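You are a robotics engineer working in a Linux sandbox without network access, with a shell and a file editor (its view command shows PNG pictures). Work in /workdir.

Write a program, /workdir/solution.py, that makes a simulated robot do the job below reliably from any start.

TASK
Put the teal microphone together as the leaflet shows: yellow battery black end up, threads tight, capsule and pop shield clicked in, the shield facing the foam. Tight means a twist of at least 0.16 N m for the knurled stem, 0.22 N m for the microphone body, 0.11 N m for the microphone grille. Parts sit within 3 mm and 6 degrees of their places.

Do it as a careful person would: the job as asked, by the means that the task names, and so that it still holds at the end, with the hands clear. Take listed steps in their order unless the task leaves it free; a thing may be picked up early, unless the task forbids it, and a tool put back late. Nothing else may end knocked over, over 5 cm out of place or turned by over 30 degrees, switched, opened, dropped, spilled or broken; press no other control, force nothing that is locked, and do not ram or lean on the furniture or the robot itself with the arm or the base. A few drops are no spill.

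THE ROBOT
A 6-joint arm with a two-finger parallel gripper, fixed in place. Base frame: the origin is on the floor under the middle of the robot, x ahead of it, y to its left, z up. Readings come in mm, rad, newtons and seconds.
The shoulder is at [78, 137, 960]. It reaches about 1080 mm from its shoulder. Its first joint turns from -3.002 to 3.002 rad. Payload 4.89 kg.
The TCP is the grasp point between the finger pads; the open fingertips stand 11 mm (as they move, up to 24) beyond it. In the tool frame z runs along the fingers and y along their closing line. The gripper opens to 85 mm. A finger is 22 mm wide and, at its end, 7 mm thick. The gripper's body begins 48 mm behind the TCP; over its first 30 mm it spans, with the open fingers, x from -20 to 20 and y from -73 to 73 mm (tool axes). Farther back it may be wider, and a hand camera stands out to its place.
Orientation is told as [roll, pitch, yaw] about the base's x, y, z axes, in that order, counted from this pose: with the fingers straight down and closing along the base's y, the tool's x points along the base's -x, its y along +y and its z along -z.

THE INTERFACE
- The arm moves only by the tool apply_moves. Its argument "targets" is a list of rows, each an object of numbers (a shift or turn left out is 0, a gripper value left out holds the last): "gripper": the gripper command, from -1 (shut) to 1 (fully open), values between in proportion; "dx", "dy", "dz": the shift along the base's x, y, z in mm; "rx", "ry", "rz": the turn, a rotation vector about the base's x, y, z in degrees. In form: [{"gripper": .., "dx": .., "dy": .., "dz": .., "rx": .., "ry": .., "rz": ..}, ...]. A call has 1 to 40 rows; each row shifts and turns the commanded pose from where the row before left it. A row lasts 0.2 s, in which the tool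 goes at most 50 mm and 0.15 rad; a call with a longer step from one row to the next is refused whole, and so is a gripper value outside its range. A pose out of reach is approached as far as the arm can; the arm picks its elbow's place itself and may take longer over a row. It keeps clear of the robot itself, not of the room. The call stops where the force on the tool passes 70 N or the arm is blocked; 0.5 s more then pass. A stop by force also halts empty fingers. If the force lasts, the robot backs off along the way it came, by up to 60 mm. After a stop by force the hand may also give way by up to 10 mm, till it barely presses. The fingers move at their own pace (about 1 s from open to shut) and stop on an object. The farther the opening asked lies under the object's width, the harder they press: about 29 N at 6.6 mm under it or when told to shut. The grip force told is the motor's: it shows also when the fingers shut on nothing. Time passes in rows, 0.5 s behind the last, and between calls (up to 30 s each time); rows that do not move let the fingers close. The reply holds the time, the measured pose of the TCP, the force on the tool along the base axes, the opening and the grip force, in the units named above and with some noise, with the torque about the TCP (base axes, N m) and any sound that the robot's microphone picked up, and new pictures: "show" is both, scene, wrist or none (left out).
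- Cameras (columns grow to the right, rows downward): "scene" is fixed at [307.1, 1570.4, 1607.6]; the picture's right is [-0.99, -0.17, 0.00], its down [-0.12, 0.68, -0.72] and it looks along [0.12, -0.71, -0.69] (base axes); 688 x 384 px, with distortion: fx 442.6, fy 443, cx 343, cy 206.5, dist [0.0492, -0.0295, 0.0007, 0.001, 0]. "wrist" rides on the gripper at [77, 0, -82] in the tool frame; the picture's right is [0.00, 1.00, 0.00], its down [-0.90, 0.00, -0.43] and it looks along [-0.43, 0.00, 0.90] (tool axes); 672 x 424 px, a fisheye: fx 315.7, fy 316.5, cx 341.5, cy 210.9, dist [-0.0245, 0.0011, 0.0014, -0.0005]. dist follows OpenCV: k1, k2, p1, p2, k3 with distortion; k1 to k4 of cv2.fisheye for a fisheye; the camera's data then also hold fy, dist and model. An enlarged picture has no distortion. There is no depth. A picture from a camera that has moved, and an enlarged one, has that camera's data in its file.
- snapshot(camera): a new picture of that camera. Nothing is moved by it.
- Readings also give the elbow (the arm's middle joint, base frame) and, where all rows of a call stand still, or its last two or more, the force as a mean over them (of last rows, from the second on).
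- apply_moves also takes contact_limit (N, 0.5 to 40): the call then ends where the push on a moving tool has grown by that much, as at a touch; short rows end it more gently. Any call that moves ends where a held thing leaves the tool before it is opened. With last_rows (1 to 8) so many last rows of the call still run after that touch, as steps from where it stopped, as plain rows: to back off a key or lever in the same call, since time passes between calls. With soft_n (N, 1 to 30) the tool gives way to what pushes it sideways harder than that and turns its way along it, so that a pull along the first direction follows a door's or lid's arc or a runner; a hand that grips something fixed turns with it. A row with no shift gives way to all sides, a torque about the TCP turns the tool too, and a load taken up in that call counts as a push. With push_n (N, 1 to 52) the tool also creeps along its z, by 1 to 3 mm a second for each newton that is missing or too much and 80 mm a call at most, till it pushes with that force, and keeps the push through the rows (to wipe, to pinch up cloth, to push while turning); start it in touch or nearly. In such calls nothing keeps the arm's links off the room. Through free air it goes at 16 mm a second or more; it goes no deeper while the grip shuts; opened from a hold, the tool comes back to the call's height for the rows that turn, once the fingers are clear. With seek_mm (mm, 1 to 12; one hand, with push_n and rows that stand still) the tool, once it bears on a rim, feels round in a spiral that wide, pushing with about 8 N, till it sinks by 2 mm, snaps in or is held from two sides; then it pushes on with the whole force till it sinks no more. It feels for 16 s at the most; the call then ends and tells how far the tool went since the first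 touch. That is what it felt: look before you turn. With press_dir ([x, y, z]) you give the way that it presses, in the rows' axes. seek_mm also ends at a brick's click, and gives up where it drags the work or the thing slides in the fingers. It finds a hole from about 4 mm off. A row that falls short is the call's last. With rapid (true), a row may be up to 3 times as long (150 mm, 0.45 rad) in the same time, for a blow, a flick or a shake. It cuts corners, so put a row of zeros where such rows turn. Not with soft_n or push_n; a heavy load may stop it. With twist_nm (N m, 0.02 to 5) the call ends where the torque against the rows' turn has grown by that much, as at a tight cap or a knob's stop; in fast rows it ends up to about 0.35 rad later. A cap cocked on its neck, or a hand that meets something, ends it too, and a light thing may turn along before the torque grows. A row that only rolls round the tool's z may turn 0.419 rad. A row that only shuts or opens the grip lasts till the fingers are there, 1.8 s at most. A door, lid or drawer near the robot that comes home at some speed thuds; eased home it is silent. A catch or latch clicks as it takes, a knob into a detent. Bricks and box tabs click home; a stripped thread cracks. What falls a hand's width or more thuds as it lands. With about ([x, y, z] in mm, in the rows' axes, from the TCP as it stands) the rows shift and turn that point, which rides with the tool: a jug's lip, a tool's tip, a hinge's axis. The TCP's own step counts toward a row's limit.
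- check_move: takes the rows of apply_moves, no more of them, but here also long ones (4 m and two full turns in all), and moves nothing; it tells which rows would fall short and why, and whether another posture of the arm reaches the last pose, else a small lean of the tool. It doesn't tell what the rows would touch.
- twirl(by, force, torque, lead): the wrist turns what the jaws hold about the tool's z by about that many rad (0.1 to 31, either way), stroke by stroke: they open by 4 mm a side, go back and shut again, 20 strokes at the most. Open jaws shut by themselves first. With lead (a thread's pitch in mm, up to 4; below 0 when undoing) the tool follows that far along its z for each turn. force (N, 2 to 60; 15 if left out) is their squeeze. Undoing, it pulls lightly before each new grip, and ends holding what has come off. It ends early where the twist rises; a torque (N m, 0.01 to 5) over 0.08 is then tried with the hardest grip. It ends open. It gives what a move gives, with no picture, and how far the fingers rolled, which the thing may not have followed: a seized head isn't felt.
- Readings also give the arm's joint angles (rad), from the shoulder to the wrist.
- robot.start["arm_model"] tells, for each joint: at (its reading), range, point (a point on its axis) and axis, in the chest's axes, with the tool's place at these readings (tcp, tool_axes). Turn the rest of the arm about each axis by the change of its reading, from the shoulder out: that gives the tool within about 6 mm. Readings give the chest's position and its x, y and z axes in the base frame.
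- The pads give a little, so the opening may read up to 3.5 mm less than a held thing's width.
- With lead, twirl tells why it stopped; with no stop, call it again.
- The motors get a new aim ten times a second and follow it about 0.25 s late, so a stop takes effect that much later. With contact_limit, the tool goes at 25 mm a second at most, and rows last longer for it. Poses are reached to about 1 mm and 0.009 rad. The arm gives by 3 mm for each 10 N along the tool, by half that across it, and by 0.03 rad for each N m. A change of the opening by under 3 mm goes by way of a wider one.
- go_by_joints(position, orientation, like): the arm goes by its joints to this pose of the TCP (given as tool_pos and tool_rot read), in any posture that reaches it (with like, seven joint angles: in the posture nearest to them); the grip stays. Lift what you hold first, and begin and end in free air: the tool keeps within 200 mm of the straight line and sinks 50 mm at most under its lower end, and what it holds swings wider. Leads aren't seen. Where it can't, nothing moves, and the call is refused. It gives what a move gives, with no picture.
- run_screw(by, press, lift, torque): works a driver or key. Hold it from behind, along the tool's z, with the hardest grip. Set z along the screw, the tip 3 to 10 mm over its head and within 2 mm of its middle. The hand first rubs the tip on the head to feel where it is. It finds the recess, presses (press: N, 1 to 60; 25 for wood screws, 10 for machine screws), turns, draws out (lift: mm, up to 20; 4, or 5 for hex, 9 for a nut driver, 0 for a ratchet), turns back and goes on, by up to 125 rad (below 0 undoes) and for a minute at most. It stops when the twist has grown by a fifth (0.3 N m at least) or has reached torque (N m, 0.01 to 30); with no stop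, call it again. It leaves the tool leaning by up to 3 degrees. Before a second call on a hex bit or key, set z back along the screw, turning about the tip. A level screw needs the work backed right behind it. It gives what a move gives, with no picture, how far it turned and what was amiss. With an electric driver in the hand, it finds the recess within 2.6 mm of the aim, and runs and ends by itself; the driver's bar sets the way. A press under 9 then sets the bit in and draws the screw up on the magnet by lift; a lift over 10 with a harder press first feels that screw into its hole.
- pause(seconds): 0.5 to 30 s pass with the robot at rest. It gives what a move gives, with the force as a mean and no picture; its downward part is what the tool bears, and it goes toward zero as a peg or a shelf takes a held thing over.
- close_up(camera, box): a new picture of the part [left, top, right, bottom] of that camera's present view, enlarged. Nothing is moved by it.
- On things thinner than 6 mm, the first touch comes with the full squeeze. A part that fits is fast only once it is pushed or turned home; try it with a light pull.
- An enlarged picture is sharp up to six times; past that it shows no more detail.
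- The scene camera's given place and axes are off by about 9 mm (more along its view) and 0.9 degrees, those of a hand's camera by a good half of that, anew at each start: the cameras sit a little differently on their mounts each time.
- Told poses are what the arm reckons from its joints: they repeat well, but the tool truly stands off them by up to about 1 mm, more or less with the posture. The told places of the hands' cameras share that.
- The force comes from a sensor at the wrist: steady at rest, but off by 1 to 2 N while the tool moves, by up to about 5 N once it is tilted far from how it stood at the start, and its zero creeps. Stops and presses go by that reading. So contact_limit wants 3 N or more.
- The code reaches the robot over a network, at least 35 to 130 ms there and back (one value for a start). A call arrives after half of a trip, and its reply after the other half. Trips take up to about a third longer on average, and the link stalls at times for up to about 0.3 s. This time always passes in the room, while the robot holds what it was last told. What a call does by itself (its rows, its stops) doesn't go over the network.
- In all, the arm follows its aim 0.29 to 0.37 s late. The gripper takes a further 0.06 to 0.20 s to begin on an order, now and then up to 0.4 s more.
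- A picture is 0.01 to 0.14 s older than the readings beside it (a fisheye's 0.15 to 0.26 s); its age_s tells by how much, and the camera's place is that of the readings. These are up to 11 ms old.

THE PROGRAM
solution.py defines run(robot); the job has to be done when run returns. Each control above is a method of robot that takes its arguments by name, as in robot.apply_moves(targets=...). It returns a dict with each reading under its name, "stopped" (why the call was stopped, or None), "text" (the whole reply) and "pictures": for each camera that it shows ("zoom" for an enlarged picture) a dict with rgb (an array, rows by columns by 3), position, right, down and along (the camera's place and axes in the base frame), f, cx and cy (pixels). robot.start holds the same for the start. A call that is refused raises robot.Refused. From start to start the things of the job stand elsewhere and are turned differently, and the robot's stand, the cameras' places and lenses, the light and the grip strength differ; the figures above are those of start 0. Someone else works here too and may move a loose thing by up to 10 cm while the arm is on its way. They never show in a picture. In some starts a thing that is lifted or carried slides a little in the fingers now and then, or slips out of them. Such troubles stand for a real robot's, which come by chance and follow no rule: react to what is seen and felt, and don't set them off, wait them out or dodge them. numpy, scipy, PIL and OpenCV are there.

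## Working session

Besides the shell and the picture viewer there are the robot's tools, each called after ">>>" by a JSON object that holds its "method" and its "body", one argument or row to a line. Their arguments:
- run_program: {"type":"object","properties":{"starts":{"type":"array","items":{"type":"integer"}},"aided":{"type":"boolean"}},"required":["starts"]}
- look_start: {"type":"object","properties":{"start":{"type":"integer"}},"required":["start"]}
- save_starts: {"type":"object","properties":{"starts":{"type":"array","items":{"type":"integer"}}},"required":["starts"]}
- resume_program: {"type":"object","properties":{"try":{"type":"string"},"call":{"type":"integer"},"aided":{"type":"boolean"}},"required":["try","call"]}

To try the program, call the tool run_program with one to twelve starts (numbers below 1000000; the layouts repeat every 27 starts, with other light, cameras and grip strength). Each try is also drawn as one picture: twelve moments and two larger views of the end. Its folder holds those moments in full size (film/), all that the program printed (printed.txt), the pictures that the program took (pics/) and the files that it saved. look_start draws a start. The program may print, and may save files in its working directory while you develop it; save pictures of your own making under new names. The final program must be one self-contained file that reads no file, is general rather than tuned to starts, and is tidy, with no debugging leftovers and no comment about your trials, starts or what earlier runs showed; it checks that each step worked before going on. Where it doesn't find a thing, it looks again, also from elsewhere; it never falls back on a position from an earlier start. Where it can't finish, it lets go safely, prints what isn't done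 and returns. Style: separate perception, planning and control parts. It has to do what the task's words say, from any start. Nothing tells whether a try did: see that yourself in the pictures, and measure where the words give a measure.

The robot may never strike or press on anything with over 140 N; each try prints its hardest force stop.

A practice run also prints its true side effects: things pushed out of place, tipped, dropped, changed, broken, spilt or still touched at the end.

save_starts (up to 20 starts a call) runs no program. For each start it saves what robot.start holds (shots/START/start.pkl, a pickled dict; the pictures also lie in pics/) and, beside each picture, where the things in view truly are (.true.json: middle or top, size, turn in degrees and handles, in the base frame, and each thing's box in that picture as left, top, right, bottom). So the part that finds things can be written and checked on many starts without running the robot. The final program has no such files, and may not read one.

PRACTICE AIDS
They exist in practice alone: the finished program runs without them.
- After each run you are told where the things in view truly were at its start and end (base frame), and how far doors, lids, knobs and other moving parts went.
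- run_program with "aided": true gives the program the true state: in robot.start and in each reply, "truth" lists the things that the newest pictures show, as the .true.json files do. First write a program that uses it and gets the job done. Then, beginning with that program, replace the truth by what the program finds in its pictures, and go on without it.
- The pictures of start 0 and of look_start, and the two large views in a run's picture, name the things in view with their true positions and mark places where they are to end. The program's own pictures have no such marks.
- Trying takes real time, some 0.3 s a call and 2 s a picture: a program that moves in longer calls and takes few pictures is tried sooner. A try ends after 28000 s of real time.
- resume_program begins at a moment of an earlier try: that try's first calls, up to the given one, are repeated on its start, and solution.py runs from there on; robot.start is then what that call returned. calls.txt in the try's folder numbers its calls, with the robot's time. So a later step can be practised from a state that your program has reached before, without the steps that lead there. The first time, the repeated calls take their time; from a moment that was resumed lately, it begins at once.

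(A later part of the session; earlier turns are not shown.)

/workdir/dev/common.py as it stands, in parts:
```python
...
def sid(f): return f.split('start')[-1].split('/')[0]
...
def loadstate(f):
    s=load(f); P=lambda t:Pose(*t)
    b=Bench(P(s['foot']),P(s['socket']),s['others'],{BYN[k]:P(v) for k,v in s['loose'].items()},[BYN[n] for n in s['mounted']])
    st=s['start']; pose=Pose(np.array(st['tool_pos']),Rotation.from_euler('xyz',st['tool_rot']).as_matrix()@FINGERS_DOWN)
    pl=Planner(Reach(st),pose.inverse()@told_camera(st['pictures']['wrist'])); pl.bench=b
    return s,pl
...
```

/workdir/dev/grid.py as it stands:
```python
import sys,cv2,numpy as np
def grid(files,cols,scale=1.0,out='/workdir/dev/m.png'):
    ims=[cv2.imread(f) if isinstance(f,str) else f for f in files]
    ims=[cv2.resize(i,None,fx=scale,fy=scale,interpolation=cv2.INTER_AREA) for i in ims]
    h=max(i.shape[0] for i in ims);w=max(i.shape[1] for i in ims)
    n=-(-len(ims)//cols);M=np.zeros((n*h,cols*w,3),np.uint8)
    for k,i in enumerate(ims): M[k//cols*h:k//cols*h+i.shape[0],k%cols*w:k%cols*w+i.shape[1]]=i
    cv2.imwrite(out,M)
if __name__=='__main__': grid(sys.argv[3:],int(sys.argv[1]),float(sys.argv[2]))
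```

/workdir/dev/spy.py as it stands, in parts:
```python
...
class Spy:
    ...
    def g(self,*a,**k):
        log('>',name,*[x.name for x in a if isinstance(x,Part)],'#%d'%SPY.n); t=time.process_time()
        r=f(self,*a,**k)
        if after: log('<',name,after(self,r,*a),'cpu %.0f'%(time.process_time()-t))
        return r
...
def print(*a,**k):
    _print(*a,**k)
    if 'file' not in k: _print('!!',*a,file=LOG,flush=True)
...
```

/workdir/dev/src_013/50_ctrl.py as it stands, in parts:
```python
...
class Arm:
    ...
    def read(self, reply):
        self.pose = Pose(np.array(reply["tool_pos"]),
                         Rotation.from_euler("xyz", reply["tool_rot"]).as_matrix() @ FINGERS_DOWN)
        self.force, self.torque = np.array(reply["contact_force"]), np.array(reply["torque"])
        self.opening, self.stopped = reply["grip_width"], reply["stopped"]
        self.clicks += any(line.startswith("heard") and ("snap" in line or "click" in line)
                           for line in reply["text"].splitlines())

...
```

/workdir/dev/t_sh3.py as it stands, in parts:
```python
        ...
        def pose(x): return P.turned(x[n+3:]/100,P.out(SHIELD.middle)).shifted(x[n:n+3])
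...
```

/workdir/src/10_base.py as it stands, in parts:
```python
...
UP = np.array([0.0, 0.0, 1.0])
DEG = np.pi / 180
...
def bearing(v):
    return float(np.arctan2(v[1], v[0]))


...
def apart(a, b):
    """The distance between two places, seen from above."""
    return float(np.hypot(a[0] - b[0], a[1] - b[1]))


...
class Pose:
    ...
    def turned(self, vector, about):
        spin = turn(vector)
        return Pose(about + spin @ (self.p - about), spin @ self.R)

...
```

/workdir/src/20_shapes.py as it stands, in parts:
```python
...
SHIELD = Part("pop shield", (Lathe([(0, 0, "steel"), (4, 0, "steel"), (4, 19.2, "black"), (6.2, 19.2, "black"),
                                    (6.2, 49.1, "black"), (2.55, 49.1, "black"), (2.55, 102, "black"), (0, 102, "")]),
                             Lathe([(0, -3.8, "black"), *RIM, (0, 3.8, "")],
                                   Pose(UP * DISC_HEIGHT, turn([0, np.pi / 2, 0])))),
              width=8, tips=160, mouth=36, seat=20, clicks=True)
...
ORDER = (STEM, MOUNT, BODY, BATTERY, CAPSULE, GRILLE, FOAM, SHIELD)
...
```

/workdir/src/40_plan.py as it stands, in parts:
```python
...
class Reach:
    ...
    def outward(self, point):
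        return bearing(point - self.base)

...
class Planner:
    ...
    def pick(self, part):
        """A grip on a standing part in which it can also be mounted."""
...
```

```bash
cd /workdir && sed -n 1,330p src/30_see.py
```

```text
# ======================================================================== perception

def told_camera(picture):
    axes = np.array([picture["right"], picture["down"], picture["along"]]).T
    return Pose(np.array(picture["position"], float), Rotation.from_matrix(axes).as_matrix())


def to_pixels(lens, points):
    """Where points, given in a camera's own axes, show in its picture."""
    x, y, z = np.moveaxis(points, -1, 0)
    radius = np.hypot(x, y) + 1e-9
    if lens.get("model") == "fisheye":
        angle = np.arctan2(radius, z)
        scale = angle * np.polyval([*lens["dist"][3::-1], 1], angle ** 2) / radius
    else:
        scale = 1 / np.maximum(z, 1.0)
        if lens.get("model") == "radial":
            scale = scale * np.polyval([*lens["dist"][1::-1], 1], np.minimum(radius * scale, 1.5) ** 2)
    return np.stack([lens["f"] * x * scale + lens["cx"], lens.get("fy", lens["f"]) * y * scale + lens["cy"]], axis=-1)


def sample(image, pixels):
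    """The image's values at these pixels, 0 outside it."""
    flat = np.float32(np.clip(pixels, -9, 9999)).reshape(-1, 2)
    padded = np.resize(flat, (len(flat) // 1024 + 1, 1024, 2))
    values = cv2.remap(image, padded, None, cv2.INTER_LINEAR).reshape(-1, *image.shape[2:])[:len(flat)]
    return values.reshape(*pixels.shape[:-1], *image.shape[2:])


# Ranges of brightness, red against green, and yellow against blue, all relative to the white desk.
COLOURS = {"desk": ((0.65, 1.15), (-0.004, 0.004), (-0.004, 0.004)),
           "black": ((0.0, 0.5), (-0.02, 0.02), (-0.03, 0.03)),
           "slate": ((0.15, 0.75), (-0.02, 0.01), (-0.03, 0.01)),
           "grey": ((0.38, 0.76), (-0.015, 0.015), (-0.03, 0.02)),
           "steel": ((0.4, 1.6), (-0.015, 0.015), (0.005, 0.04)),
           "white": ((0.5, 1.0), (-0.015, 0.03), (-0.02, 0.06)),
           "gold": ((0.2, 0.9), (0.02, 0.12), (0.10, 0.34)),
           "orange": ((0.25, 0.9), (0.19, 0.36), (0.19, 0.36)),
           "red": ((0.1, 0.6), (0.10, 0.36), (0.05, 0.18)),
           "teal": ((0.1, 0.8), (-0.24, -0.06), (-0.16, -0.02))}


class View:
    """One picture, with the camera's pose, and the hand (its pose and opening) if that may be in the way."""

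    def __init__(self, picture, hand=None, white=None):
        self.lens = {key: picture[key] for key in ("f", "fy", "cx", "cy", "dist", "model") if key in picture}
        self.told = self.camera = told_camera(picture)
        self.hand, self.screens = hand, []
        rgb = picture["rgb"].astype(np.float32)
        self.size = np.array(rgb.shape[1::-1])
        self.white = self.desk_colour(rgb) if white is None else white
        blur = 0.7 if "model" in picture else 1.4
        self.colour = cv2.GaussianBlur(rgb / self.white, (0, 0), blur)
        tone = np.sqrt(self.colour + 6 / self.white)
        gx, gy = (cv2.Scharr(tone, -1, dx, 1 - dx) * (blur / 32) for dx in (1, 0))
        self.slopes = np.dstack([gx, gy])
        power = (gx ** 2 + gy ** 2).sum(axis=2)
        self.floor = max(0.008, 3 * float(np.sqrt(np.percentile(power[::3, ::3], 35))))
        self.grain = np.dstack([(gx ** 2 - gy ** 2).sum(axis=2), 2 * (gx * gy).sum(axis=2)]) / (
            power + self.floor ** 2)[..., None]

    @staticmethod
    def desk_colour(rgb):
        """The desk is the large bright surface without colour; it sets white balance and exposure."""
        pixels = rgb[::4, ::4].reshape(-1, 3)
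        level = pixels.mean(axis=1)
        plain = (np.ptp(pixels, axis=1) < 0.3 * level) & (level > 0.6 * np.percentile(level, 90))
        return np.median(pixels[plain] if plain.any() else pixels, axis=0) + 1

    @cached_property
    def clear(self):
        """1 where the picture shows the room, 0 at its rim and on the hand."""
        mask = np.zeros(self.size[::-1], np.float32)
        cv2.circle(mask, (self.size // 2).tolist(), int(self.size[0] * (0.49 if "model" in self.lens else 1)), 1, -1)
        if self.hand:
            lattice = np.stack(np.meshgrid(*[np.linspace(0, 1, 6)] * 3), axis=-1).reshape(-1, 3)
            for low, high in hand_boxes(self.hand[1])[:7]:
                pixels = self.pixels(self.hand[0].out(low + lattice * (high - low)))
                cv2.fillConvexPoly(mask, cv2.convexHull(np.int32(np.clip(pixels, -3000, 3000))), 0)
        return mask

    def likeness(self, pixels, colour):
        """From 0 to 1, how well the picture at these pixels has that colour."""
        red, green, blue = np.moveaxis(sample(self.colour, pixels), -1, 0)
        total = red + green + blue
        shade = total / 3, (red - green) / (total + 0.15), ((red + green) / 2 - blue) / (total + 0.15)
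        excess = sum(((value - np.clip(value, *span)) / slack) ** 2
                     for value, span, slack in zip(shade, COLOURS[colour], (0.06, 0.018, 0.02)))
        return np.exp(-excess / 2)

    def bare(self, points):
        """Which of the points show as the plain top of the desk."""
        pixels = self.pixels(points)
        busy = cv2.dilate(np.linalg.norm(self.slopes, axis=2), np.ones((5, 5)))
        return (sample(busy, pixels) < self.floor) & (self.likeness(pixels, "desk") > 0.7) & (sample(self.clear, pixels) > 0)

    def pixels(self, points, camera=None):
        return to_pixels(self.lens, (camera or self.camera).into(points))

    def rays(self, pixels):
        """The directions in which these pixels of a fisheye picture look."""
        flat = (pixels - [self.lens["cx"], self.lens["cy"]]) / [self.lens["f"], self.lens["fy"]]
        angles = np.linspace(0, 1.6, 200)
        angle = np.interp(np.linalg.norm(flat, axis=1), angles * np.polyval([*self.lens["dist"][3::-1], 1], angles ** 2), angles)
        return np.c_[unit(flat) * np.sin(angle)[:, None], np.cos(angle)] @ self.camera.R.T

    def scale(self, point):
        """Pixels per mm near a point."""
        return self.lens["f"] / np.linalg.norm(point - self.camera.p)

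    def shows(self, points):
        """Which points are in the frame and not behind the hand."""
        pixels = self.pixels(points)
        shown = ((pixels > 2) & (pixels < self.size - 3)).all(axis=-1) & (self.camera.into(points)[..., 2] > 20)
        if "model" in self.lens:
            shown &= np.abs(pixels - self.size / 2) ** 2 @ [1, 1] < (0.5 * self.size[0] - 6) ** 2
        if self.hand:
            tool, opening = self.hand
            eye = tool.into(self.camera.p)
            rays = tool.into(points) - eye + 1e-9
            for box in hand_boxes(opening)[:7]:
                a, b = (box[0] - eye) / rays, (box[1] - eye) / rays
                shown &= np.minimum(a, b).max(axis=-1) > np.minimum(np.maximum(a, b).min(axis=-1), 1.0)
        return shown & ~self.screened(points)

    def screened(self, points):
        """Which points lie behind the other things (parts with their places) that are set as screens."""
        hidden = np.zeros(len(points), bool)
        for part, place in self.screens:
            hidden |= part.hides(place.into(points), place.into(self.camera.p))
        return hidden

    def cover(self, things):
        """A mask of the pixels on and next to these things."""
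        mask = np.zeros(self.size[::-1], np.uint8)
        for part, place in things:
            pixels = self.pixels(place.out(part.cloud))
            cv2.fillConvexPoly(mask, cv2.convexHull(np.int32(np.clip(pixels, -3000, 3000))), 1)
        return cv2.dilate(mask, np.ones((13, 13))) > 0

    def outline(self, part, place, fineness=14):
        """Points (in the part's axes) on the part's edges as seen from here, and their normals in the picture."""
        eye = place.into(self.camera.p)
        points, tangents = (np.vstack(group) for group in zip(*(solid.edges(eye, fineness) for solid in part.solids)))
        free = ~part.hides(points, eye)
        points, tangents = points[free], tangents[free]
        along = unit(self.pixels(place.out(points + 0.1 * tangents)) - self.pixels(place.out(points)))
        return points, along[:, ::-1] * [1, -1]

    def edge_support(self, pixels, normals):
        """For each pixel, from -1 to 1, how well an edge in the picture runs across its normal."""
        doubled = np.stack([normals[:, 0] ** 2 - normals[:, 1] ** 2, 2 * normals[:, 0] * normals[:, 1]], axis=-1)
        return (sample(self.grain, pixels) * doubled).sum(axis=-1)

    def colour_match(self, part, place, shifts):
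        """For each shift of a part, how well the picture has its colours; small patches count for more."""
        points, normals, colours = part.patches
        eye = place.into(self.camera.p)
        facing = (unit(eye - points) * normals).sum(axis=1)
        lifted = points + 0.3 * normals
        facing *= (facing > 0.3) & ~part.hides(lifted, eye) & ~self.screened(place.out(lifted))
        total, weight = np.zeros(len(shifts)), 1e-6
        for colour in sorted(set(colours[facing > 0])):
            chosen = (facing > 0) & (colours == colour)
            pixels = self.pixels(place.out(points[chosen]) + shifts[:, None])
            share = facing[chosen] * sample(self.clear, pixels) / np.sqrt(facing[chosen].sum())
            total += (self.likeness(pixels, colour) * share).sum(axis=1)
            weight += share.sum(axis=1)
        return total / weight

    def evidence(self, part, place, shifts):
        """For each shift of a part, how well its edges and colours match, and how much of it is in view."""
        points, normals = self.outline(part, place, fineness=6)
        pixels = self.pixels(place.out(points) + shifts[:, None])
        clear = sample(self.clear, pixels)
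        edges = (self.edge_support(pixels, normals) * clear).sum(axis=1) / (clear.sum(axis=1) + 1)
        return np.maximum(edges, 0) * self.colour_match(part, place, shifts), clear.mean(axis=1) ** 2

    def merit(self, part, place):
        """From 0 to 1, how well a part at this place explains the edges and colours that show there."""
        return float(self.evidence(part, place, np.zeros((1, 3)))[0][0])

    def nearest_edges(self, pixels, normals, reach):
        """For each pixel, the place of the best edge within `reach` pixels along its normal, and a weight."""
        steps = np.linspace(-reach, reach, 2 * int(reach) + 7)
        slopes = sample(self.slopes, pixels[:, None] + steps[:, None] * normals[:, None])
        strength = np.linalg.norm(slopes[..., :3] * normals[:, None, :1] + slopes[..., 3:] * normals[:, None, 1:], axis=2)
        left, middle, right = strength[:, :-2], strength[:, 1:-1], strength[:, 2:]
        merit = middle / (middle + 2 * self.floor) * ((middle >= left) & (middle > right))
        best = np.argmax(merit * (1 - 0.6 * (steps[1:-1] / reach) ** 2), axis=1)
        left, middle, right, merit = (v[np.arange(len(best)), best] for v in (left, middle, right, merit))
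        between = np.clip(0.5 * (left - right) / (left - 2 * middle + right - 1e-9), -0.5, 0.5)
        return pixels + (steps[best + 1] + between * (steps[1] - steps[0]))[:, None] * normals, merit


def fit_edges(sights, spread, reaches=(2.0, 1.0, 0.7)):
    """Finds the parameters that lay model edges on picture edges.

    sights(parameters) lists (view, camera pose, part, part's place); `spread` is how far each parameter is
    expected to stand from 0. Gives the parameters and the share of the edges that were then found in place.
    """
    spread = np.array(spread, float)
    x = np.zeros(len(spread))
    for reach in reaches:
        matches = []
        for view, camera, part, place in sights(x * spread):
            view.camera = camera
            points, normals = view.outline(part, place)
            shown = view.shows(place.out(points))
            points, normals, scale = points[shown], normals[shown], view.scale(place.out(UP * part.height / 2))
            found, merit = view.nearest_edges(view.pixels(place.out(points)), normals, max(1.5, reach * scale))
            matches.append((points, normals, found, merit, max(0.25 * scale, 0.4)))

        def misses(x):
            return np.concatenate([((view.pixels(place.out(points), camera) - found) * normals).sum(axis=1) / tolerance
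                                   for (view, camera, _, place), (points, normals, found, _, tolerance)
                                   in zip(sights(x * spread), matches)])

        merits = np.concatenate([match[3] for match in matches])
        if len(merits) < 12:
            return x * spread, 0.0
        for _ in range(5):
            miss = misses(x)
            weights = merits / (1 + (miss / reach) ** 2)
            slope = np.array([misses(x + step) - miss for step in 1e-3 * np.eye(len(x))]).T / 1e-3
            x = x - np.linalg.solve(slope.T @ (slope * weights[:, None]) + np.eye(len(x)), slope.T @ (weights * miss) + x)
    return x * spread, float(np.mean((np.abs(misses(x)) < 2) & (merits > 0.25)))


def best_shift(views, part, place, shifts):
    """Of these shifts of a part, the one with the most edge support, and that support."""
    total, count = 0.0, 0
    for view in views:
        points, normals = view.outline(part, place)
        points = place.out(points)
        shown = view.shows(points)
        total = total + view.edge_support(view.pixels(points[shown] + shifts[:, None]), normals[shown]).sum(axis=1)
        count += shown.sum()
    best = np.argmax(total)
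    return shifts[best], total[best] / max(count, 20)


def grid(first, second, span, step):
    """Shifts within `span` along two directions."""
    a, b = np.meshgrid(*[np.arange(-span, span + step / 2, step)] * 2)
    return np.outer(a, first) + np.outer(b, second)


EAST, NORTH = np.eye(3)[:2]


def fit_pose(views, part, place, shifts, turns=(), pivot=None, reaches=(2.0, 1.0, 0.7)):
    """Fits a part's pose to the edges in the views; gives the pose and the share of edges found in place.

    It may shift along the rows of `shifts` and turn about those of `turns`, by about their length.
    """
    freedom = np.array([np.r_[shift, 0, 0, 0] for shift in shifts] + [np.r_[0, 0, 0, spin] for spin in turns])
    pivot = place.out(part.middle) if pivot is None else pivot

    def moved(x):
        change = x @ freedom
        return place.turned(change[3:], pivot).shifted(change[:3])

    x, share = fit_edges(lambda x: [(v, v.camera, part, moved(x)) for v in views], np.ones(len(freedom)), reaches)
    return moved(x), share


def fit_level(views, part, place, span):
    """Fits a part's place at a known height, within `span` of the given one."""
    place = place.shifted(best_shift(views, part, place, grid(EAST, NORTH, span, max(0.5, span / 24)))[0])
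    return fit_pose(views, part, place, [3 * EAST, 3 * NORTH])


def hub(part, place):
    """The point of a part that shows best whichever way the part is turned."""
    return place.out(UP * DISC_HEIGHT if part is SHIELD else part.middle)


def fit_loose(views, part, place, span, sweep=12 * DEG):
    """Fits a part on the desk within `span` of the given place; where its heading shows, also within `sweep` of that."""
    if part is not SHIELD and not place.lying:
        return fit_level(views, part, place, span)
    pivot, tries = hub(part, place), []
    for yaw in np.arange(-sweep, sweep + DEG, 3 * DEG):
        turned = place.turned(UP * yaw, pivot)
        shift, support = best_shift(views, part, turned, grid(EAST, NORTH, span, 1))
        tries.append((support, turned.shifted(shift)))
    sway = 0.015 if place.lying else 0.04
    return fit_pose(views, part, max(tries, key=lambda item: item[0])[1], [3 * EAST, 3 * NORTH, UP],
                    [sway * EAST, sway * NORTH, 0.05 * UP], pivot, (5, 3, 2, 1, 0.7))


def fit_roughly(view, part, guess):
    """Fits a guess to one view. The part may rest on something, and a lying part may point any way."""
    ray, fits = unit(view.camera.p - hub(part, guess)), []
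    for lift in (0, 20):
        place = fit_loose([view], part, guess.shifted(lift * ray), 7, (90 if guess.lying else 12) * DEG)[0]
        fits.append(fit_pose([view], part, place, [3 * EAST, 3 * NORTH, 8 * ray], 0.05 * np.eye(3) if guess.lying else (),
                             hub(part, place), (3, 2, 1, 0.7)))
    return max(fits, key=lambda fit: fit[1])


def fit_in_depth(views, part, place):
    """Takes a fit to the first view on to both views, which show how high the part rests and how it slants."""
    pivot, tries = hub(part, place), []
    ray = unit(views[0].camera.p - pivot)
    for slant in np.arange(-0.4, 0.41, 0.05) if place.lying else (0,):
        slanted = place.turned(slant * unit(np.cross(ray, place.axis)), pivot)
        shift, support = best_shift(views, part, slanted, np.outer(np.arange(-24, 25), ray))
        tries.append((support - 0.1 * abs(slant), slanted.shifted(shift)))
    return fit_pose(views, part, max(tries, key=lambda item: item[0])[1], 3 * np.eye(3),
                    0.06 * np.eye(3) if place.lying or part is SHIELD else (), pivot, (4, 3, 2, 1, 0.7))


def fit_held(view, part, place):
    """Fits a part between the fingers. It mostly stays or slides straight down; more freedom has to fit better."""
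    tool, opening = view.hand
    across = tool.R[:, 1]
    pad, ahead = tool.p + tool.axis * (fingertip(opening) - 12), np.cross(across, UP)
    fits = []
    for aside, pivots in [(True, True)] if part is SHIELD else product((False, True), repeat=2):
        shifts, tries = np.unique(grid(ahead * aside, UP, 14, 1), axis=0), []
        for pitch in (0, -0.06, 0.06, -0.14, 0.14) if pivots else (0,):
            pitched = place.turned(pitch * across, pad)
            shift, support = best_shift([view], part, pitched, shifts)
            tries.append((support - 0.2 * abs(pitch), pitched.shifted(shift)))
        for moved, guess in enumerate((place, max(tries, key=lambda item: item[0])[1])):
            fitted, share = fit_pose([view], part, guess, [ahead * (3 if aside else 0.1), 0.4 * across, 3 * UP],
                                     [0.04 * across, 0.008 * ahead] if pivots else [], pad, (3, 2, 1, 0.7, 0.5))
```

```bash
cd /workdir && sed -n 330,600p src/30_see.py
```

```text
                                     [0.04 * across, 0.008 * ahead] if pivots else [], pad, (3, 2, 1, 0.7, 0.5))
            fits.append((share - 0.08 * aside - 0.04 * pivots - 0.02 * moved, fitted, share))
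    return max(fits, key=lambda fit: fit[0])[1:]


def fit_seated(view, part, seat):
    """Fits a part on the microphone, where it may sit too high, and the shield also askew."""
    place = seat.shifted(best_shift([view], part, seat, np.outer(np.arange(-6, 22, 0.5), UP))[0])
    turns = [0.02 * EAST, 0.02 * NORTH, 0.05 * UP] if part is SHIELD else []
    return fit_pose([view], part, place, [0.1 * EAST, 0.1 * NORTH, 3 * UP], turns, place.p, (3, 2, 1, 0.7))


def find_socket(views, foot):
    """The place of the brass socket on the foot, and the share of its edges that were found."""
    middle = Pose(foot.p + UP * SOCKET.seat)
    shifts = SOCKET_RADIUS * headings(np.arange(0, 360, 1.5) * DEG)
    scores = sum(view.colour_match(SOCKET, middle, shifts) for view in views)
    return fit_level(views, SOCKET, middle.shifted(shifts[np.argmax(scores)]), 5)


def sight_foot(view, foot):
    """The direction, in the camera's own axes, in which the foot shows near this place; None if it does not."""
    if view.shows(foot.out(FOOT.cloud)).mean() < 0.6:
        return None
    ray = unit(foot.p - view.camera.p)
    guesses = [foot.shifted(ray * depth) for depth in (0, -7, 7)]
    shift, _, guess = max(((*best_shift([view], FOOT, guess, grid(EAST, NORTH, 24, 1)), guess) for guess in guesses),
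                          key=lambda item: item[1])
    place, share = fit_pose([view], FOOT, guess.shifted(shift), 3 * np.eye(3))
    return unit(view.camera.into(place.out(FOOT.middle))) if share > 0.5 else None


def calibrate(views, foot, doubt):
    """Finds the wrist camera's mounting error (in its own axes) and the foot's place from views all round it.

    The foot's given height is good to `doubt` mm.
    """
    sightings = [(view, ray) for view in views if (ray := sight_foot(view, foot)) is not None]
    if len(sightings) < 3 or sightings[-1][0] is not views[-1]:
        raise Trouble("the foot does not show where it was")

    def unpack(x):
        return Pose(x[:3], turn(x[3:6])), foot.shifted(x[6:])

    def gaps(x):
        error, place = unpack(x)
        return np.array([unit((view.told @ error).into(place.out(FOOT.middle))) - ray for view, ray in sightings])

    def sights(x):
        error, place = unpack(rough + x)
        return [(view, view.told @ error, FOOT, place) for view, _ in sightings]

    spread = np.array([4, 4, 4, 0.008, 0.008, 0.008, 15, 15, doubt])
    rough = least_squares(lambda x: np.r_[gaps(x * spread).ravel() / 0.002, x], np.zeros(9), loss="soft_l1").x * spread
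    if np.abs(gaps(rough)).max() > 0.012:
        raise Trouble("the foot has moved between two pictures")
    error, place = unpack(rough + fit_edges(sights, spread, (2.5, 1.5, 1.0, 0.7))[0])
    for view in views:
        view.camera = view.told @ error
    return error, place


def stances(part, point):
    """The ways in which a part may stand at this point of the desk."""
    if part is SHIELD:
        return [Pose(point + UP * HOLDER_FLOOR, turn(UP * yaw)) for yaw in np.arange(0, 180, 20) * DEG]
    return [Pose(point)]


def sprawls(part, point):
    """The ways in which a part may lie on its side at this point of the desk."""
    return [part.resting(point, turn(UP * yaw) @ turn(NORTH * 90 * DEG)) for yaw in np.arange(0, 360, 20) * DEG]


def headstands(part, point):
    """The ways in which a part with a broad top may stand upside down at this point of the desk."""
    return [] if part in (STEM, BATTERY, SHIELD) else [part.resting(point, turn(NORTH * np.pi))]


def search(views, part, poses, span, count=4):
    """The likeliest places of a part, each with its score: one of the poses, shifted by up to `span`."""
    step = float(np.clip(1.5 / max(view.scale(poses[0].p) for view in views), 2.0, 6.0))
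    cell, found = grid(EAST, NORTH, 30, step), []
    for offset, stance in product(grid(EAST, NORTH, 60 * np.ceil(span / 60 - 0.5), 60), poses):
        if np.linalg.norm(offset) > span + 40:
            continue
        tile, hint, seen = stance.shifted(offset), 0.0, 1e-3
        for view in views:
            pixels = view.pixels(tile.out(part.core) + cell[:, None])
            clear = sample(view.clear, pixels)
            hint, seen = hint + (view.likeness(pixels, part.tint) * clear).sum(axis=1), seen + clear.sum(axis=1)
        shifts = cell[hint / seen > 0.4]
        if len(shifts):
            matches, weights = np.array([view.evidence(part, tile, shifts) for view in views]).transpose(1, 0, 2)
            scores = (matches * weights).sum(axis=0) / (weights.sum(axis=0) + 0.15)
            found.append((float(scores.max()), tile.shifted(shifts[np.argmax(scores)])))
    best = []
    for score, place in sorted(found, key=lambda item: -item[0]):
        if all(apart(place.out(part.middle), other.out(part.middle)) > part.radius + 8 for _, other in best):
            best.append((score, place))
    return best[:count]


def relief(view, partner, things, desk):
    """Points on the edges of what stands on the desk besides the known things, by stereo between two wide views."""
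    window = grid(*np.eye(2), 3.6, 1.8)
    usable = [cv2.erode(v.clear, np.ones((11, 11)), borderValue=0) for v in (view, partner)]
    marked = (np.linalg.norm(view.slopes, axis=2) > 1.5 * view.floor) & (usable[0] > 0) & ~view.cover(things)
    pixels = 2.0 * np.argwhere(marked[::2, ::2])[:, ::-1]
    rays = view.rays(pixels)

    def patches(source, middles):
        tone = np.sqrt(sample(source.colour, middles[:, None] + window) + 0.03)
        return (tone - tone.mean(axis=1, keepdims=True)).reshape(len(middles), -1)

    pattern = patches(view, pixels)
    step = 0.7 / (view.lens["f"] * np.linalg.norm(view.camera.p - partner.camera.p))
    nearness = np.arange(1 / 1800, 1 / 120, step)
    costs = np.empty((len(nearness), len(pixels)), np.float32)
    for cost, value in zip(costs, nearness):
        there = partner.pixels(view.camera.p + rays / value)
        other = patches(partner, there)
        cost[:] = ((pattern - other) ** 2).sum(axis=1) / (pattern ** 2 + other ** 2 + 1e-5).sum(axis=1)
        cost[sample(usable[1], there) < 1] = 1
    best = np.clip(costs.argmin(axis=0), 1, len(costs) - 2)
    low, middle, high = (costs[best + i, np.arange(len(best))] for i in (-1, 0, 1))
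    rival = np.where(np.abs(np.arange(len(costs))[:, None] - best) > 4, costs, 1).min(axis=0)
    sure = (middle < 0.15) & (rival > 1.5 * middle + 0.06) & (np.maximum(low, high) < 1)
    between = np.clip((low - high) / (2 * (low - 2 * middle + high) + 1e-6), -0.5, 0.5)
    points = (view.camera.p + rays / (nearness[best] + between * step)[:, None])[sure]
    return points[points[:, 2] > desk + 12]


def solid_points(points, views):
    """Drops the points that stand alone or through which some view sees the bare desk."""
    for view in views:
        points = points[~view.bare(points)]
    return points[cKDTree(points).query_ball_point(points, 10.0, return_length=True) >= 8]


def work_areas(view, middle):
    """Where the room camera sees parts: first the places that have the most other parts near them."""
    groups = [search([view], part, stances(part, middle), 1000, 2) for part in (FOOT, FOAM, BODY, MOUNT, CAPSULE)]

    def merit(match):
        near = [max([s for s, p in group if apart(p.p, match[1].p) < 400], default=0) for group in groups]
        return match[0] + sum(near)

    return [place.p for score, place in sorted(sum(groups, []), key=merit, reverse=True) if score > 0.2]


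def overlaps(part, place, things):
    """Whether a part at this place would stand in one of the things (parts with their places)."""
    def girth(thing):
        return 8.0 if thing is SHIELD else thing.radius
    return any(apart(place.out(part.middle), there.out(other.middle)) < 0.75 * (girth(part) + girth(other))
               for other, there in things if other is not part)


def find_parts(views, foot):
    """The places of the loose parts round the foot; where two matches overlap, the better one counts."""
    matches = [(score, part, place) for part in ORDER
               for score, place in search(views, part, stances(part, foot.p), 450)]
    places = {}
    for score, part, place in sorted(matches, key=lambda match: -match[0]):
        if score > 0.14 and part not in places and not overlaps(part, place, [(FOOT, foot), *places.items()]):
            places[part] = fit_loose(views, part, place, 6)[0] if part is SHIELD else place
    return places


def other_things(pairs, things, desk):
    """Points on all that stands on the desk apart from the known things, from stereo pairs."""
    points = np.vstack([relief(*views, things, desk) for pair in pairs for views in (pair, pair[::-1])])
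    points = solid_points(points, [view for pair in pairs for view in pair])
    known = cKDTree(np.vstack([place.out(part.cloud) for part, place in things]))
    points = points[known.query(points)[0] > 14]
    points = points[np.unique(np.round(points / 5), axis=0, return_index=True)[1]]
    tree = cKDTree(points)
    groups = connected_components(tree.sparse_distance_matrix(tree, 20), directed=False)[1]
    return points[np.bincount(groups)[groups] >= 14]


def free_ground(view, part, place, anchors):
    """Points all round a fallen part: those under it or on the bare desk that runs up to the anchors, and the rest."""
    points = np.r_[place.p[:2], anchors[0][2]] + grid(EAST, NORTH, 420, 6)
    bare, side = view.bare(points), round(np.sqrt(len(points)))
    labels = cv2.connectedComponents(np.uint8(bare).reshape(side, side), connectivity=4)[1].ravel()
    free = bare & np.isin(labels, labels[cKDTree(anchors).query(points)[0] < 50])
    free |= sample(np.float32(view.cover([(part, place)])), view.pixels(points)) > 0
    return points[free], points[~free]


class Eyes:
    """Takes pictures with the wrist camera and measures parts in them."""

    def __init__(self, arm):
        self.arm, self.lens = arm, arm.robot.start["pictures"]["wrist"]
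        self.white, self.error = None, Pose(np.zeros(3))

    def view(self, picture):
        view = View(picture, (self.arm.pose, self.arm.opening), self.white)
        view.camera = view.told @ self.error
        return view

    def wide(self):
        return self.view(self.arm.snapshot())

    def close(self, points, margin, screens=()):
        """An enlarged view of these points with `margin` mm to spare; `screens` are things that may stand in front."""
        local = (self.arm.pose @ self.arm.mount @ self.error).into(points)
        pixels, size = to_pixels(self.lens, local), np.array(self.lens["rgb"].shape[1::-1])
        half = np.ptp(pixels, axis=0).max() / 2 + margin * self.lens["f"] / np.linalg.norm(local, axis=1).mean()
        half = np.clip(half, 30, size.min() / 2 - 2)
        middle = np.clip((pixels.min(axis=0) + pixels.max(axis=0)) / 2, half, size - half)
        view = self.view(self.arm.close_up([*(middle - half), *(middle + half)]))
        view.screens = list(screens)
        return view

    def confirm(self, part, place, span, screens):
        """The exact place of a part that is within `span` of the given one, or None if it is not there."""
        view = self.close(place.out(part.cloud), span + 5, screens)
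        place, share = fit_loose([view], part, place, span)
        return place if self.convincing(view, part, place, share) else None

    def glimpses(self, part, point, things):
        """The likeliest places of a part, standing or fallen, near a point of the desk, each with a view of it."""
        wide, found = self.wide(), []
        for poses in filter(None, (stances(part, point), sprawls(part, point), headstands(part, point))):
            for score, guess in search([wide], part, poses, 240):
                if score < 0.1 or overlaps(part, guess, [thing for thing in things if thing[0] not in (FOOT, SOCKET)]):
                    continue
                guesses = [guess, guess.turned(UP * np.pi, hub(part, guess))] if guess.lying else [guess]
                view = self.close(np.vstack([place.out(part.cloud) for place in guesses]), 12, things)
                for place, share in (fit_roughly(view, part, place) for place in guesses):
                    if self.convincing(view, part, place, share):
                        found.append((share + view.merit(part, place), view, place))
        return [(view, place) for _, view, place in sorted(found, key=lambda item: -item[0])[:5]]

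    def best_glimpse(self, part, glimpses, desk):
        """Checks glimpses from the present, other side; gives the part's place if one of them holds up."""
        best, most = None, 1.2
        for first, place in glimpses:
            views = [first, self.close(place.out(part.cloud), 22, first.screens)]
            place, share = fit_in_depth(views, part, place)
            merit = share + np.mean([view.merit(part, place) for view in views]) + 0.04 * place.upright
            gap = place.out(part.cloud)[:, 2].min() - desk
            if merit > most and gap > -4:
                best, most = place.shifted(-UP * gap * (gap < 3 and part is not SHIELD)), merit
        return best

    def seated(self, part, seat, screens):
        """Where a part sits on the microphone, or None if it does not show there."""
        view = self.close(seat.out(part.cloud), 15, screens)
        place, share = fit_seated(view, part, seat)
        return place if self.convincing(view, part, place, share) else None

    @staticmethod
    def convincing(view, part, place, share):
        """Whether a fit is real. Bright metal mirrors what is near it, so good edges make up for poor colours."""
        return share > 0.55 and view.colour_match(part, place, np.zeros((1, 3)))[0] > (0.15 if share > 0.75 else 0.45)
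```

```bash
cd /workdir && grep -n "no free way" runs/015_start1/log.txt | head -2; n=$(grep -n "no free way" runs/015_start1/log.txt | head -1 | cut -d: -f1); sed -n "$((n-28)),$((n+3))p" runs/015_start1/log.txt | cut -c1-220; echo ------; n=$(grep -n "did not get there" runs/015_start2/log.txt | head -1 | cut -d: -f1); sed -n "$((n-14)),$((n+3))p" runs/015_start2/log.txt | cut -c1-220
```

```text
875:!! capsule: there is no free way for the hand
880:!! capsule: there is no free way for the hand
< pick tilt 0 yaw -118 room 15 cpu 1
    #422 t816 rows28  g48 [673.9, 546.6, 901.2] yaw-118.5 F [-0.1, -0.5, -0.6] tz 0.0 w 48.1 0.1  
> keep_track #422
    #423 snapshot
    #424 t818 rows6   [674.1, 546.5, 841.4] yaw-118.5 F [0.0, -0.6, -0.3] tz -0.01 w 48.1 0.0  
> confirm capsule #424
    #425 close_up
  ? capsule share 0.99 colour 0.79 ev 0.71
< confirm [673.1 544.2 760.9] lean 0.0 err [ 1.1 -0.8  1.1] tilt 0 cpu 0
    #426 t819 rows2   [672.1, 545.4, 841.5] yaw-118.5 F [0.1, -0.8, -1.2] tz 0.0 w 48.1 0.0  
    #427 t822 rows11 {'contact_limit': 6}  [673.3, 543.8, 798.3] yaw-118.5 F [-0.1, 0.1, -0.1] tz -0.01 w 48.1 0.1  
> confirm capsule #427
    #428 close_up
  ? capsule share 1.00 colour 0.81 ev 0.64
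< confirm [672.8 544.  760.9] lean 0.0 err [ 0.8 -1.   1.1] tilt 0 cpu 0
    #429 t824 rows1  g0 [673.3, 543.8, 798.5] yaw-118.5 F [-0.2, -0.3, 0.0] tz -0.01 w 29.7 27.6  
    #430 t825 rows3   [673.2, 544.5, 818.2] yaw-118.5 F [-0.5, -0.2, -1.7] tz -0.01 w 29.7 28.1  
    #431 t826 rows1   [672.6, 544.3, 843.4] yaw-118.5 F [-0.1, -0.5, -0.9] tz -0.02 w 29.7 28.1  
ACCIDENT capsule tilt -20 up 23
    #432 t828 rows5   [680.4, 544.6, 865.7] yaw-117.2 F [-0.8, 0.2, -2.1] tz 0.02 w 29.7 27.5  
    #433 t829 rows1  g38 [680.4, 544.5, 865.6] yaw-117.2 F [-0.9, 0.6, -2.2] tz 0.04 w 37.5 0.2  
    #435 t832 rows2   [679.8, 544.1, 925.4] yaw-117.2 F [-0.7, 0.2, -1.4] tz 0.01 w 37.3 0.0  
    #436 t833 rows1  g0 [679.9, 544.0, 925.6] yaw-117.2 F [-0.8, 0.6, -2.0] tz 0.01 w 0.0 20.0  
!! capsule: it slipped out of the fingers
> free_hand #436
    #437 t834 rows1  g12 [679.9, 544.0, 925.6] yaw-117.2 F [-0.5, 0.6, -1.8] tz 0.02 w 11.9 0.0  
    #438 t835 rows7   [678.4, 542.7, 952.8] yaw-117.3 F [-1.2, 0.3, -2.2] tz 0.02 w 11.9 0.1  
> find capsule #438
!! capsule: there is no free way for the hand
> free_hand #438
    #439 t837 rows1  g24 [678.5, 542.9, 952.5] yaw-117.3 F [-1.2, 1.0, -2.0] tz 0.05 w 24.0 0.1  
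    #440 t838 rows7   [676.5, 541.6, 965.6] yaw-117.5 F [-1.4, 0.4, -0.7] tz 0.02 w 24.0 0.0  
------
    #309 t630 rows1  g0 [562.7, 635.0, 813.3] yaw51.8 F [0.8, 0.1, 0.4] tz 0.01 w 14.1 23.7  
    #310 t631 rows3   [562.6, 635.2, 833.3] yaw51.8 F [0.2, 0.4, -0.3] tz 0.0 w 14.1 23.7  
    #311 t632 rows1   [562.7, 635.0, 858.1] yaw51.8 F [0.3, 0.1, -0.5] tz -0.02 w 14.1 23.9  
ACCIDENT battery tilt 16 up 21
    #312 t634 rows5   [570.1, 637.8, 878.7] yaw52.8 F [-0.1, -0.5, -0.1] tz -0.01 w 14.1 23.6  
    #313 t636 rows1  g22 [570.1, 637.8, 878.7] yaw52.8 F [-0.1, -0.5, 0.2] tz -0.02 w 22.1 0.2  
    #315 t639 rows2   [570.1, 638.0, 939.1] yaw52.7 F [-0.2, -0.5, -0.5] tz -0.02 w 22.1 0.0  
    #316 t640 rows1  g0 [569.9, 638.1, 939.2] yaw52.7 F [-0.2, -0.4, -0.2] tz -0.01 w 0.0 18.3  
!! battery: it slipped out of the fingers
> free_hand #316
    #317 t642 rows1  g12 [569.9, 638.1, 939.2] yaw52.7 F [-0.1, -0.4, -0.3] tz -0.02 w 12.2 0.1  
    #318 t643 rows7   [569.0, 636.8, 987.1] yaw52.7 F [-0.1, -0.4, 0.4] tz -0.01 w 12.2 0.0  
> find battery #318
    #319 t648 rows20  g85 [403.9, 686.4, 1073.6] yaw63.5 F [0.7, -0.2, -0.5] tz -0.02 w 85.1 0.0  
!! battery: the hand did not get there: None
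> free_hand #319
    #320 t649 rows1  g85 [404.0, 686.3, 1073.7] yaw63.5 F [0.4, -0.3, -0.1] tz -0.01 w 85.1 0.0  
    #321 t650 rows3   [404.0, 686.3, 1073.7] yaw63.5 F [0.5, -0.4, -0.3] tz -0.01 w 85.1 0.0  
```

```bash
cd /workdir && ls runs/015_start1 | head -20; grep -h '^!!' runs/015_start*/log.txt | sort | uniq -c | sort -rn | head -30
```

```text
calls.txt
film
film.png
log.txt
p002.pkl
p004.pkl
p006.pkl
p008.pkl
p010.pkl
p012.pkl
p014.pkl
p016.pkl
p018.pkl
p020.pkl
p022.pkl
p024.pkl
p026.pkl
p028.pkl
p030.pkl
p032.pkl
      5 !! shock mount: there is no free way for the hand
      5 !! pop shield: it slipped out of the fingers
      5 !! knurled stem: there is no free way for the hand
      5 !! grille: it slipped out of the fingers
      5 !! capsule: it slipped out of the fingers
      5 !! body: there is no free way for the hand
      5 !! battery: it slipped out of the fingers
      5 !! The microphone is assembled.
      4 !! shock mount: it slipped out of the fingers
      4 !! pop shield: there is no room to take it
      4 !! knurled stem: it slipped out of the fingers
      4 !! capsule: there is no free way for the hand
      4 !! body: there is no room to stand it up
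      4 !! body: it slipped out of the fingers
      4 !! FAILED pop shield
      3 !! pop shield: it is nowhere to be seen
      2 !! looking round: the foot does not show where it was
      2 !! FAILED body
      1 !! clock 903 calls 476 cpu 313 rss 556
      1 !! clock 1482 calls 756 cpu 636 rss 646
      1 !! clock 1466 calls 820 cpu 589 rss 547
      1 !! clock 1339 calls 734 cpu 464 rss 625
      1 !! clock 1275 calls 697 cpu 487 rss 604
      1 !! battery: the hand did not get there: None
      1 !! FAILED shock mount
      1 !! FAILED knurled stem
      1 !! FAILED capsule
```

```bash
cd /workdir && cat dev/common.py dev/ed.py; ls runs; ls runs/*/state_shield.pkl | wc -l
```

```text
import sys,pickle,glob,os,time
sys.path.insert(0,'/workdir/dev')
from grid import grid as montage
exec(''.join(open(f).read() for f in sorted(glob.glob('/workdir/src/[1-5]*.py'))))
NAMES={'round microphone foot':FOOT,'knurled stem':STEM,'shock mount':MOUNT,'microphone body':BODY,'yellow battery':BATTERY,'microphone capsule':CAPSULE,'microphone grille':GRILLE,'foam cover':FOAM,'pop shield':SHIELD}
INV={v:k for k,v in NAMES.items()}; BYN={p.name:p for p in INV}
SETS=sorted(glob.glob('/workdir/runs/00[89]_*/data.pkl'))
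def load(f): return pickle.load(open(f,'rb'))
def sid(f): return f.split('start')[-1].split('/')[0]
def tplace(d,part):
    t=d['truth'][INV[part]]; return Pose(np.array(t['centre'])-UP*t['size'][2]/2,turn(UP*t['yaw']*DEG))
def mkview(d,err=None,white=None):
    v=View(d['pic'],(Pose(*d['tool']),d['w']) if d['tag']!='scene' else None,white); v.camera=v.told@err if err else v.told; v.rgb=d['pic']['rgb']; return v
def draw(v,part,place,im=None,col=(0,255,0)):
    im=np.ascontiguousarray(np.uint8(255*(v.rgb/255)**.7)[:,:,::-1]) if im is None else im
    pts,n=v.outline(part,place); P=place.out(pts); s=v.shows(P)
    for u,ok in zip(v.pixels(P),s): cv2.circle(im,tuple(np.int32(u*16)),20,col if ok else (0,0,255),-1,cv2.LINE_AA,4)
    return im
def cal(f):
    e=pickle.load(open(f'/workdir/dev/cal{sid(f)}.pkl','rb')); return Pose(*e[:2]),e[2]
np.set_printoptions(suppress=True,linewidth=200)

def loadstate(f):
    s=load(f); P=lambda t:Pose(*t)
    b=Bench(P(s['foot']),P(s['socket']),s['others'],{BYN[k]:P(v) for k,v in s['loose'].items()},[BYN[n] for n in s['mounted']])
    st=s['start']; pose=Pose(np.array(st['tool_pos']),Rotation.from_euler('xyz',st['tool_rot']).as_matrix()@FINGERS_DOWN)
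    pl=Planner(Reach(st),pose.inverse()@told_camera(st['pictures']['wrist'])); pl.bench=b
    return s,pl
def plot_map(pl,centre,size=400,extra=()):
    k=900/(2*size); im=np.full((900,900,3),255,np.uint8); b=pl.bench
    def px(p): return (int(450-(p[1]-centre[1])*k),int(450-(p[0]-centre[0])*k))
    for p in b.others[np.argsort(b.others[:,2])]:
        c=cv2.applyColorMap(np.uint8([[np.clip((p[2]-b.desk)/300*255,0,255)]]),cv2.COLORMAP_JET)[0,0].tolist(); cv2.circle(im,px(p),2,c,-1)
    for part,place in b.things():
        cv2.circle(im,px(place.p),int(part.radius*k),(0,0,0),1); cv2.putText(im,part.name[:9],px(place.p),0,.4,(0,0,0))
    for p in extra: cv2.circle(im,px(p),2,(255,0,255),-1)
    return im
Pose.lean=property(lambda s:float(np.arccos(np.clip(s.R[2,2],-1,1))))
def sub(f,a,b):
    f='/workdir/src/'+f if '/' not in f else f
    s=open(f).read(); assert s.count(a)==1,(f,a,s.count(a)); open(f,'w').write(s.replace(a,b))
def between(f,a,b,new):
    f='/workdir/src/'+f if '/' not in f else f
    s=open(f).read(); assert s.count(a)==1,(f,a,s.count(a)); i=s.index(a); j=s.index(b,i+1); open(f,'w').write(s[:i]+new+s[j:])
002_start1
003_start7
004_start7
005_start7
006_start7
007_start7
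008_start1
008_start11
009_start0
009_start13
009_start2
009_start4
009_start6
009_start9
010_start2
010_start7
011_start7
012_start0
012_start1
012_start11
012_start13
012_start2
012_start4
013_start0
013_start11
013_start12
013_start13
013_start3
013_start5
013_start8
014_start10
014_start11
014_start6
014_start9
015_start0
015_start1
015_start2
015_start3
015_start5
20
```

```bash
cd /workdir && cat > dev/t_sy.py <<'E'
exec(open('/workdir/dev/common.py').read())
seen=set()
for f in sorted(glob.glob('/workdir/runs/01[2-5]_*/state_shield.pkl')):
    k=sid(f)
    if k in seen: continue
    seen.add(k)
    s,pl=loadstate(f); b=pl.bench
    if SHIELD not in b.loose: print(k,'no shield'); continue
    b.mounted=list(ORDER[:-1]); b.loose={SHIELD:b.loose[SHIELD]}
    p0=b.loose[SHIELD]; out=pl.reach.outward(p0.p); res=''
    for a in range(0,180,10):
        b.loose[SHIELD]=p0.turned(UP*(out+a*DEG-bearing(p0.R[:,0])),p0.p)
        try: g=pl.pick(SHIELD); res+=' %2.0f'%(180-g.pose.lean/DEG)
        except Trouble: res+='  -'
    print(k,'dist %.0f foot %.0f'%(apart(p0.p,pl.reach.base),apart(b.foot.p,pl.reach.base)),'yaw %.0f'%((bearing(p0.R[:,0])-out)/DEG%180),res)
E
OMP_NUM_THREADS=1 python3 dev/t_sy.py
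```

```text
1 dist 735 foot 730 yaw 12  28 28 28 28 28 28 28 28 28 28 28 28 28 28 28 28 28 28
2 dist 656 foot 763 yaw 166  32 28 28 28 28 28 28 28 28 28 28 28 28 28 28 28 28 28
4 dist 810 foot 884 yaw 172  28 28 28 28 28 28 28 28 28 28 28 28 28 28 28 28 28 28
0 dist 824 foot 735 yaw 176  28 28 28 28 28 28 28 28 28 28 28 28 28 28 28 28 28 28
12 dist 783 foot 790 yaw 25  32 28 28 28 28 28 28 28 28 28 28 28 28 28 28 28 28 28
13 dist 742 foot 760 yaw 18  32 28 28 28 28 28 28 28 28 28 28 28 28 28 28 28 28 28
3 dist 820 foot 826 yaw 31  28 28 28 28 28 28 28 28 28 28 28 28 28 28 28 28 28 28
5 dist 802 foot 750 yaw 14  32 28 28 28 28 28 28 28 28 28 28 28 28 28 28 28 28 28
8 dist 723 foot 741 yaw 25  28 28 28 28 28 28 28 28 28 28 28 28 28 28 28 28 28 28
10 dist 832 foot 695 yaw 38  28 28 28 28 28 28 28 28 28 28 28 28 28 28 28 28 28 28
11 dist 868 foot 871 yaw 12   - 35 27 27 27 27 27 27 27 27 27 27 27 27 27 27 27 35
6 dist 803 foot 834 yaw 28  28 28 28 28 28 28 28 28 28 28 28 28 28 28 28 28 28 28
9 dist 798 foot 805 yaw 38  27 27 27 27 27 27 27 27 27 27 27 27 27 27 27 27 27 27
```

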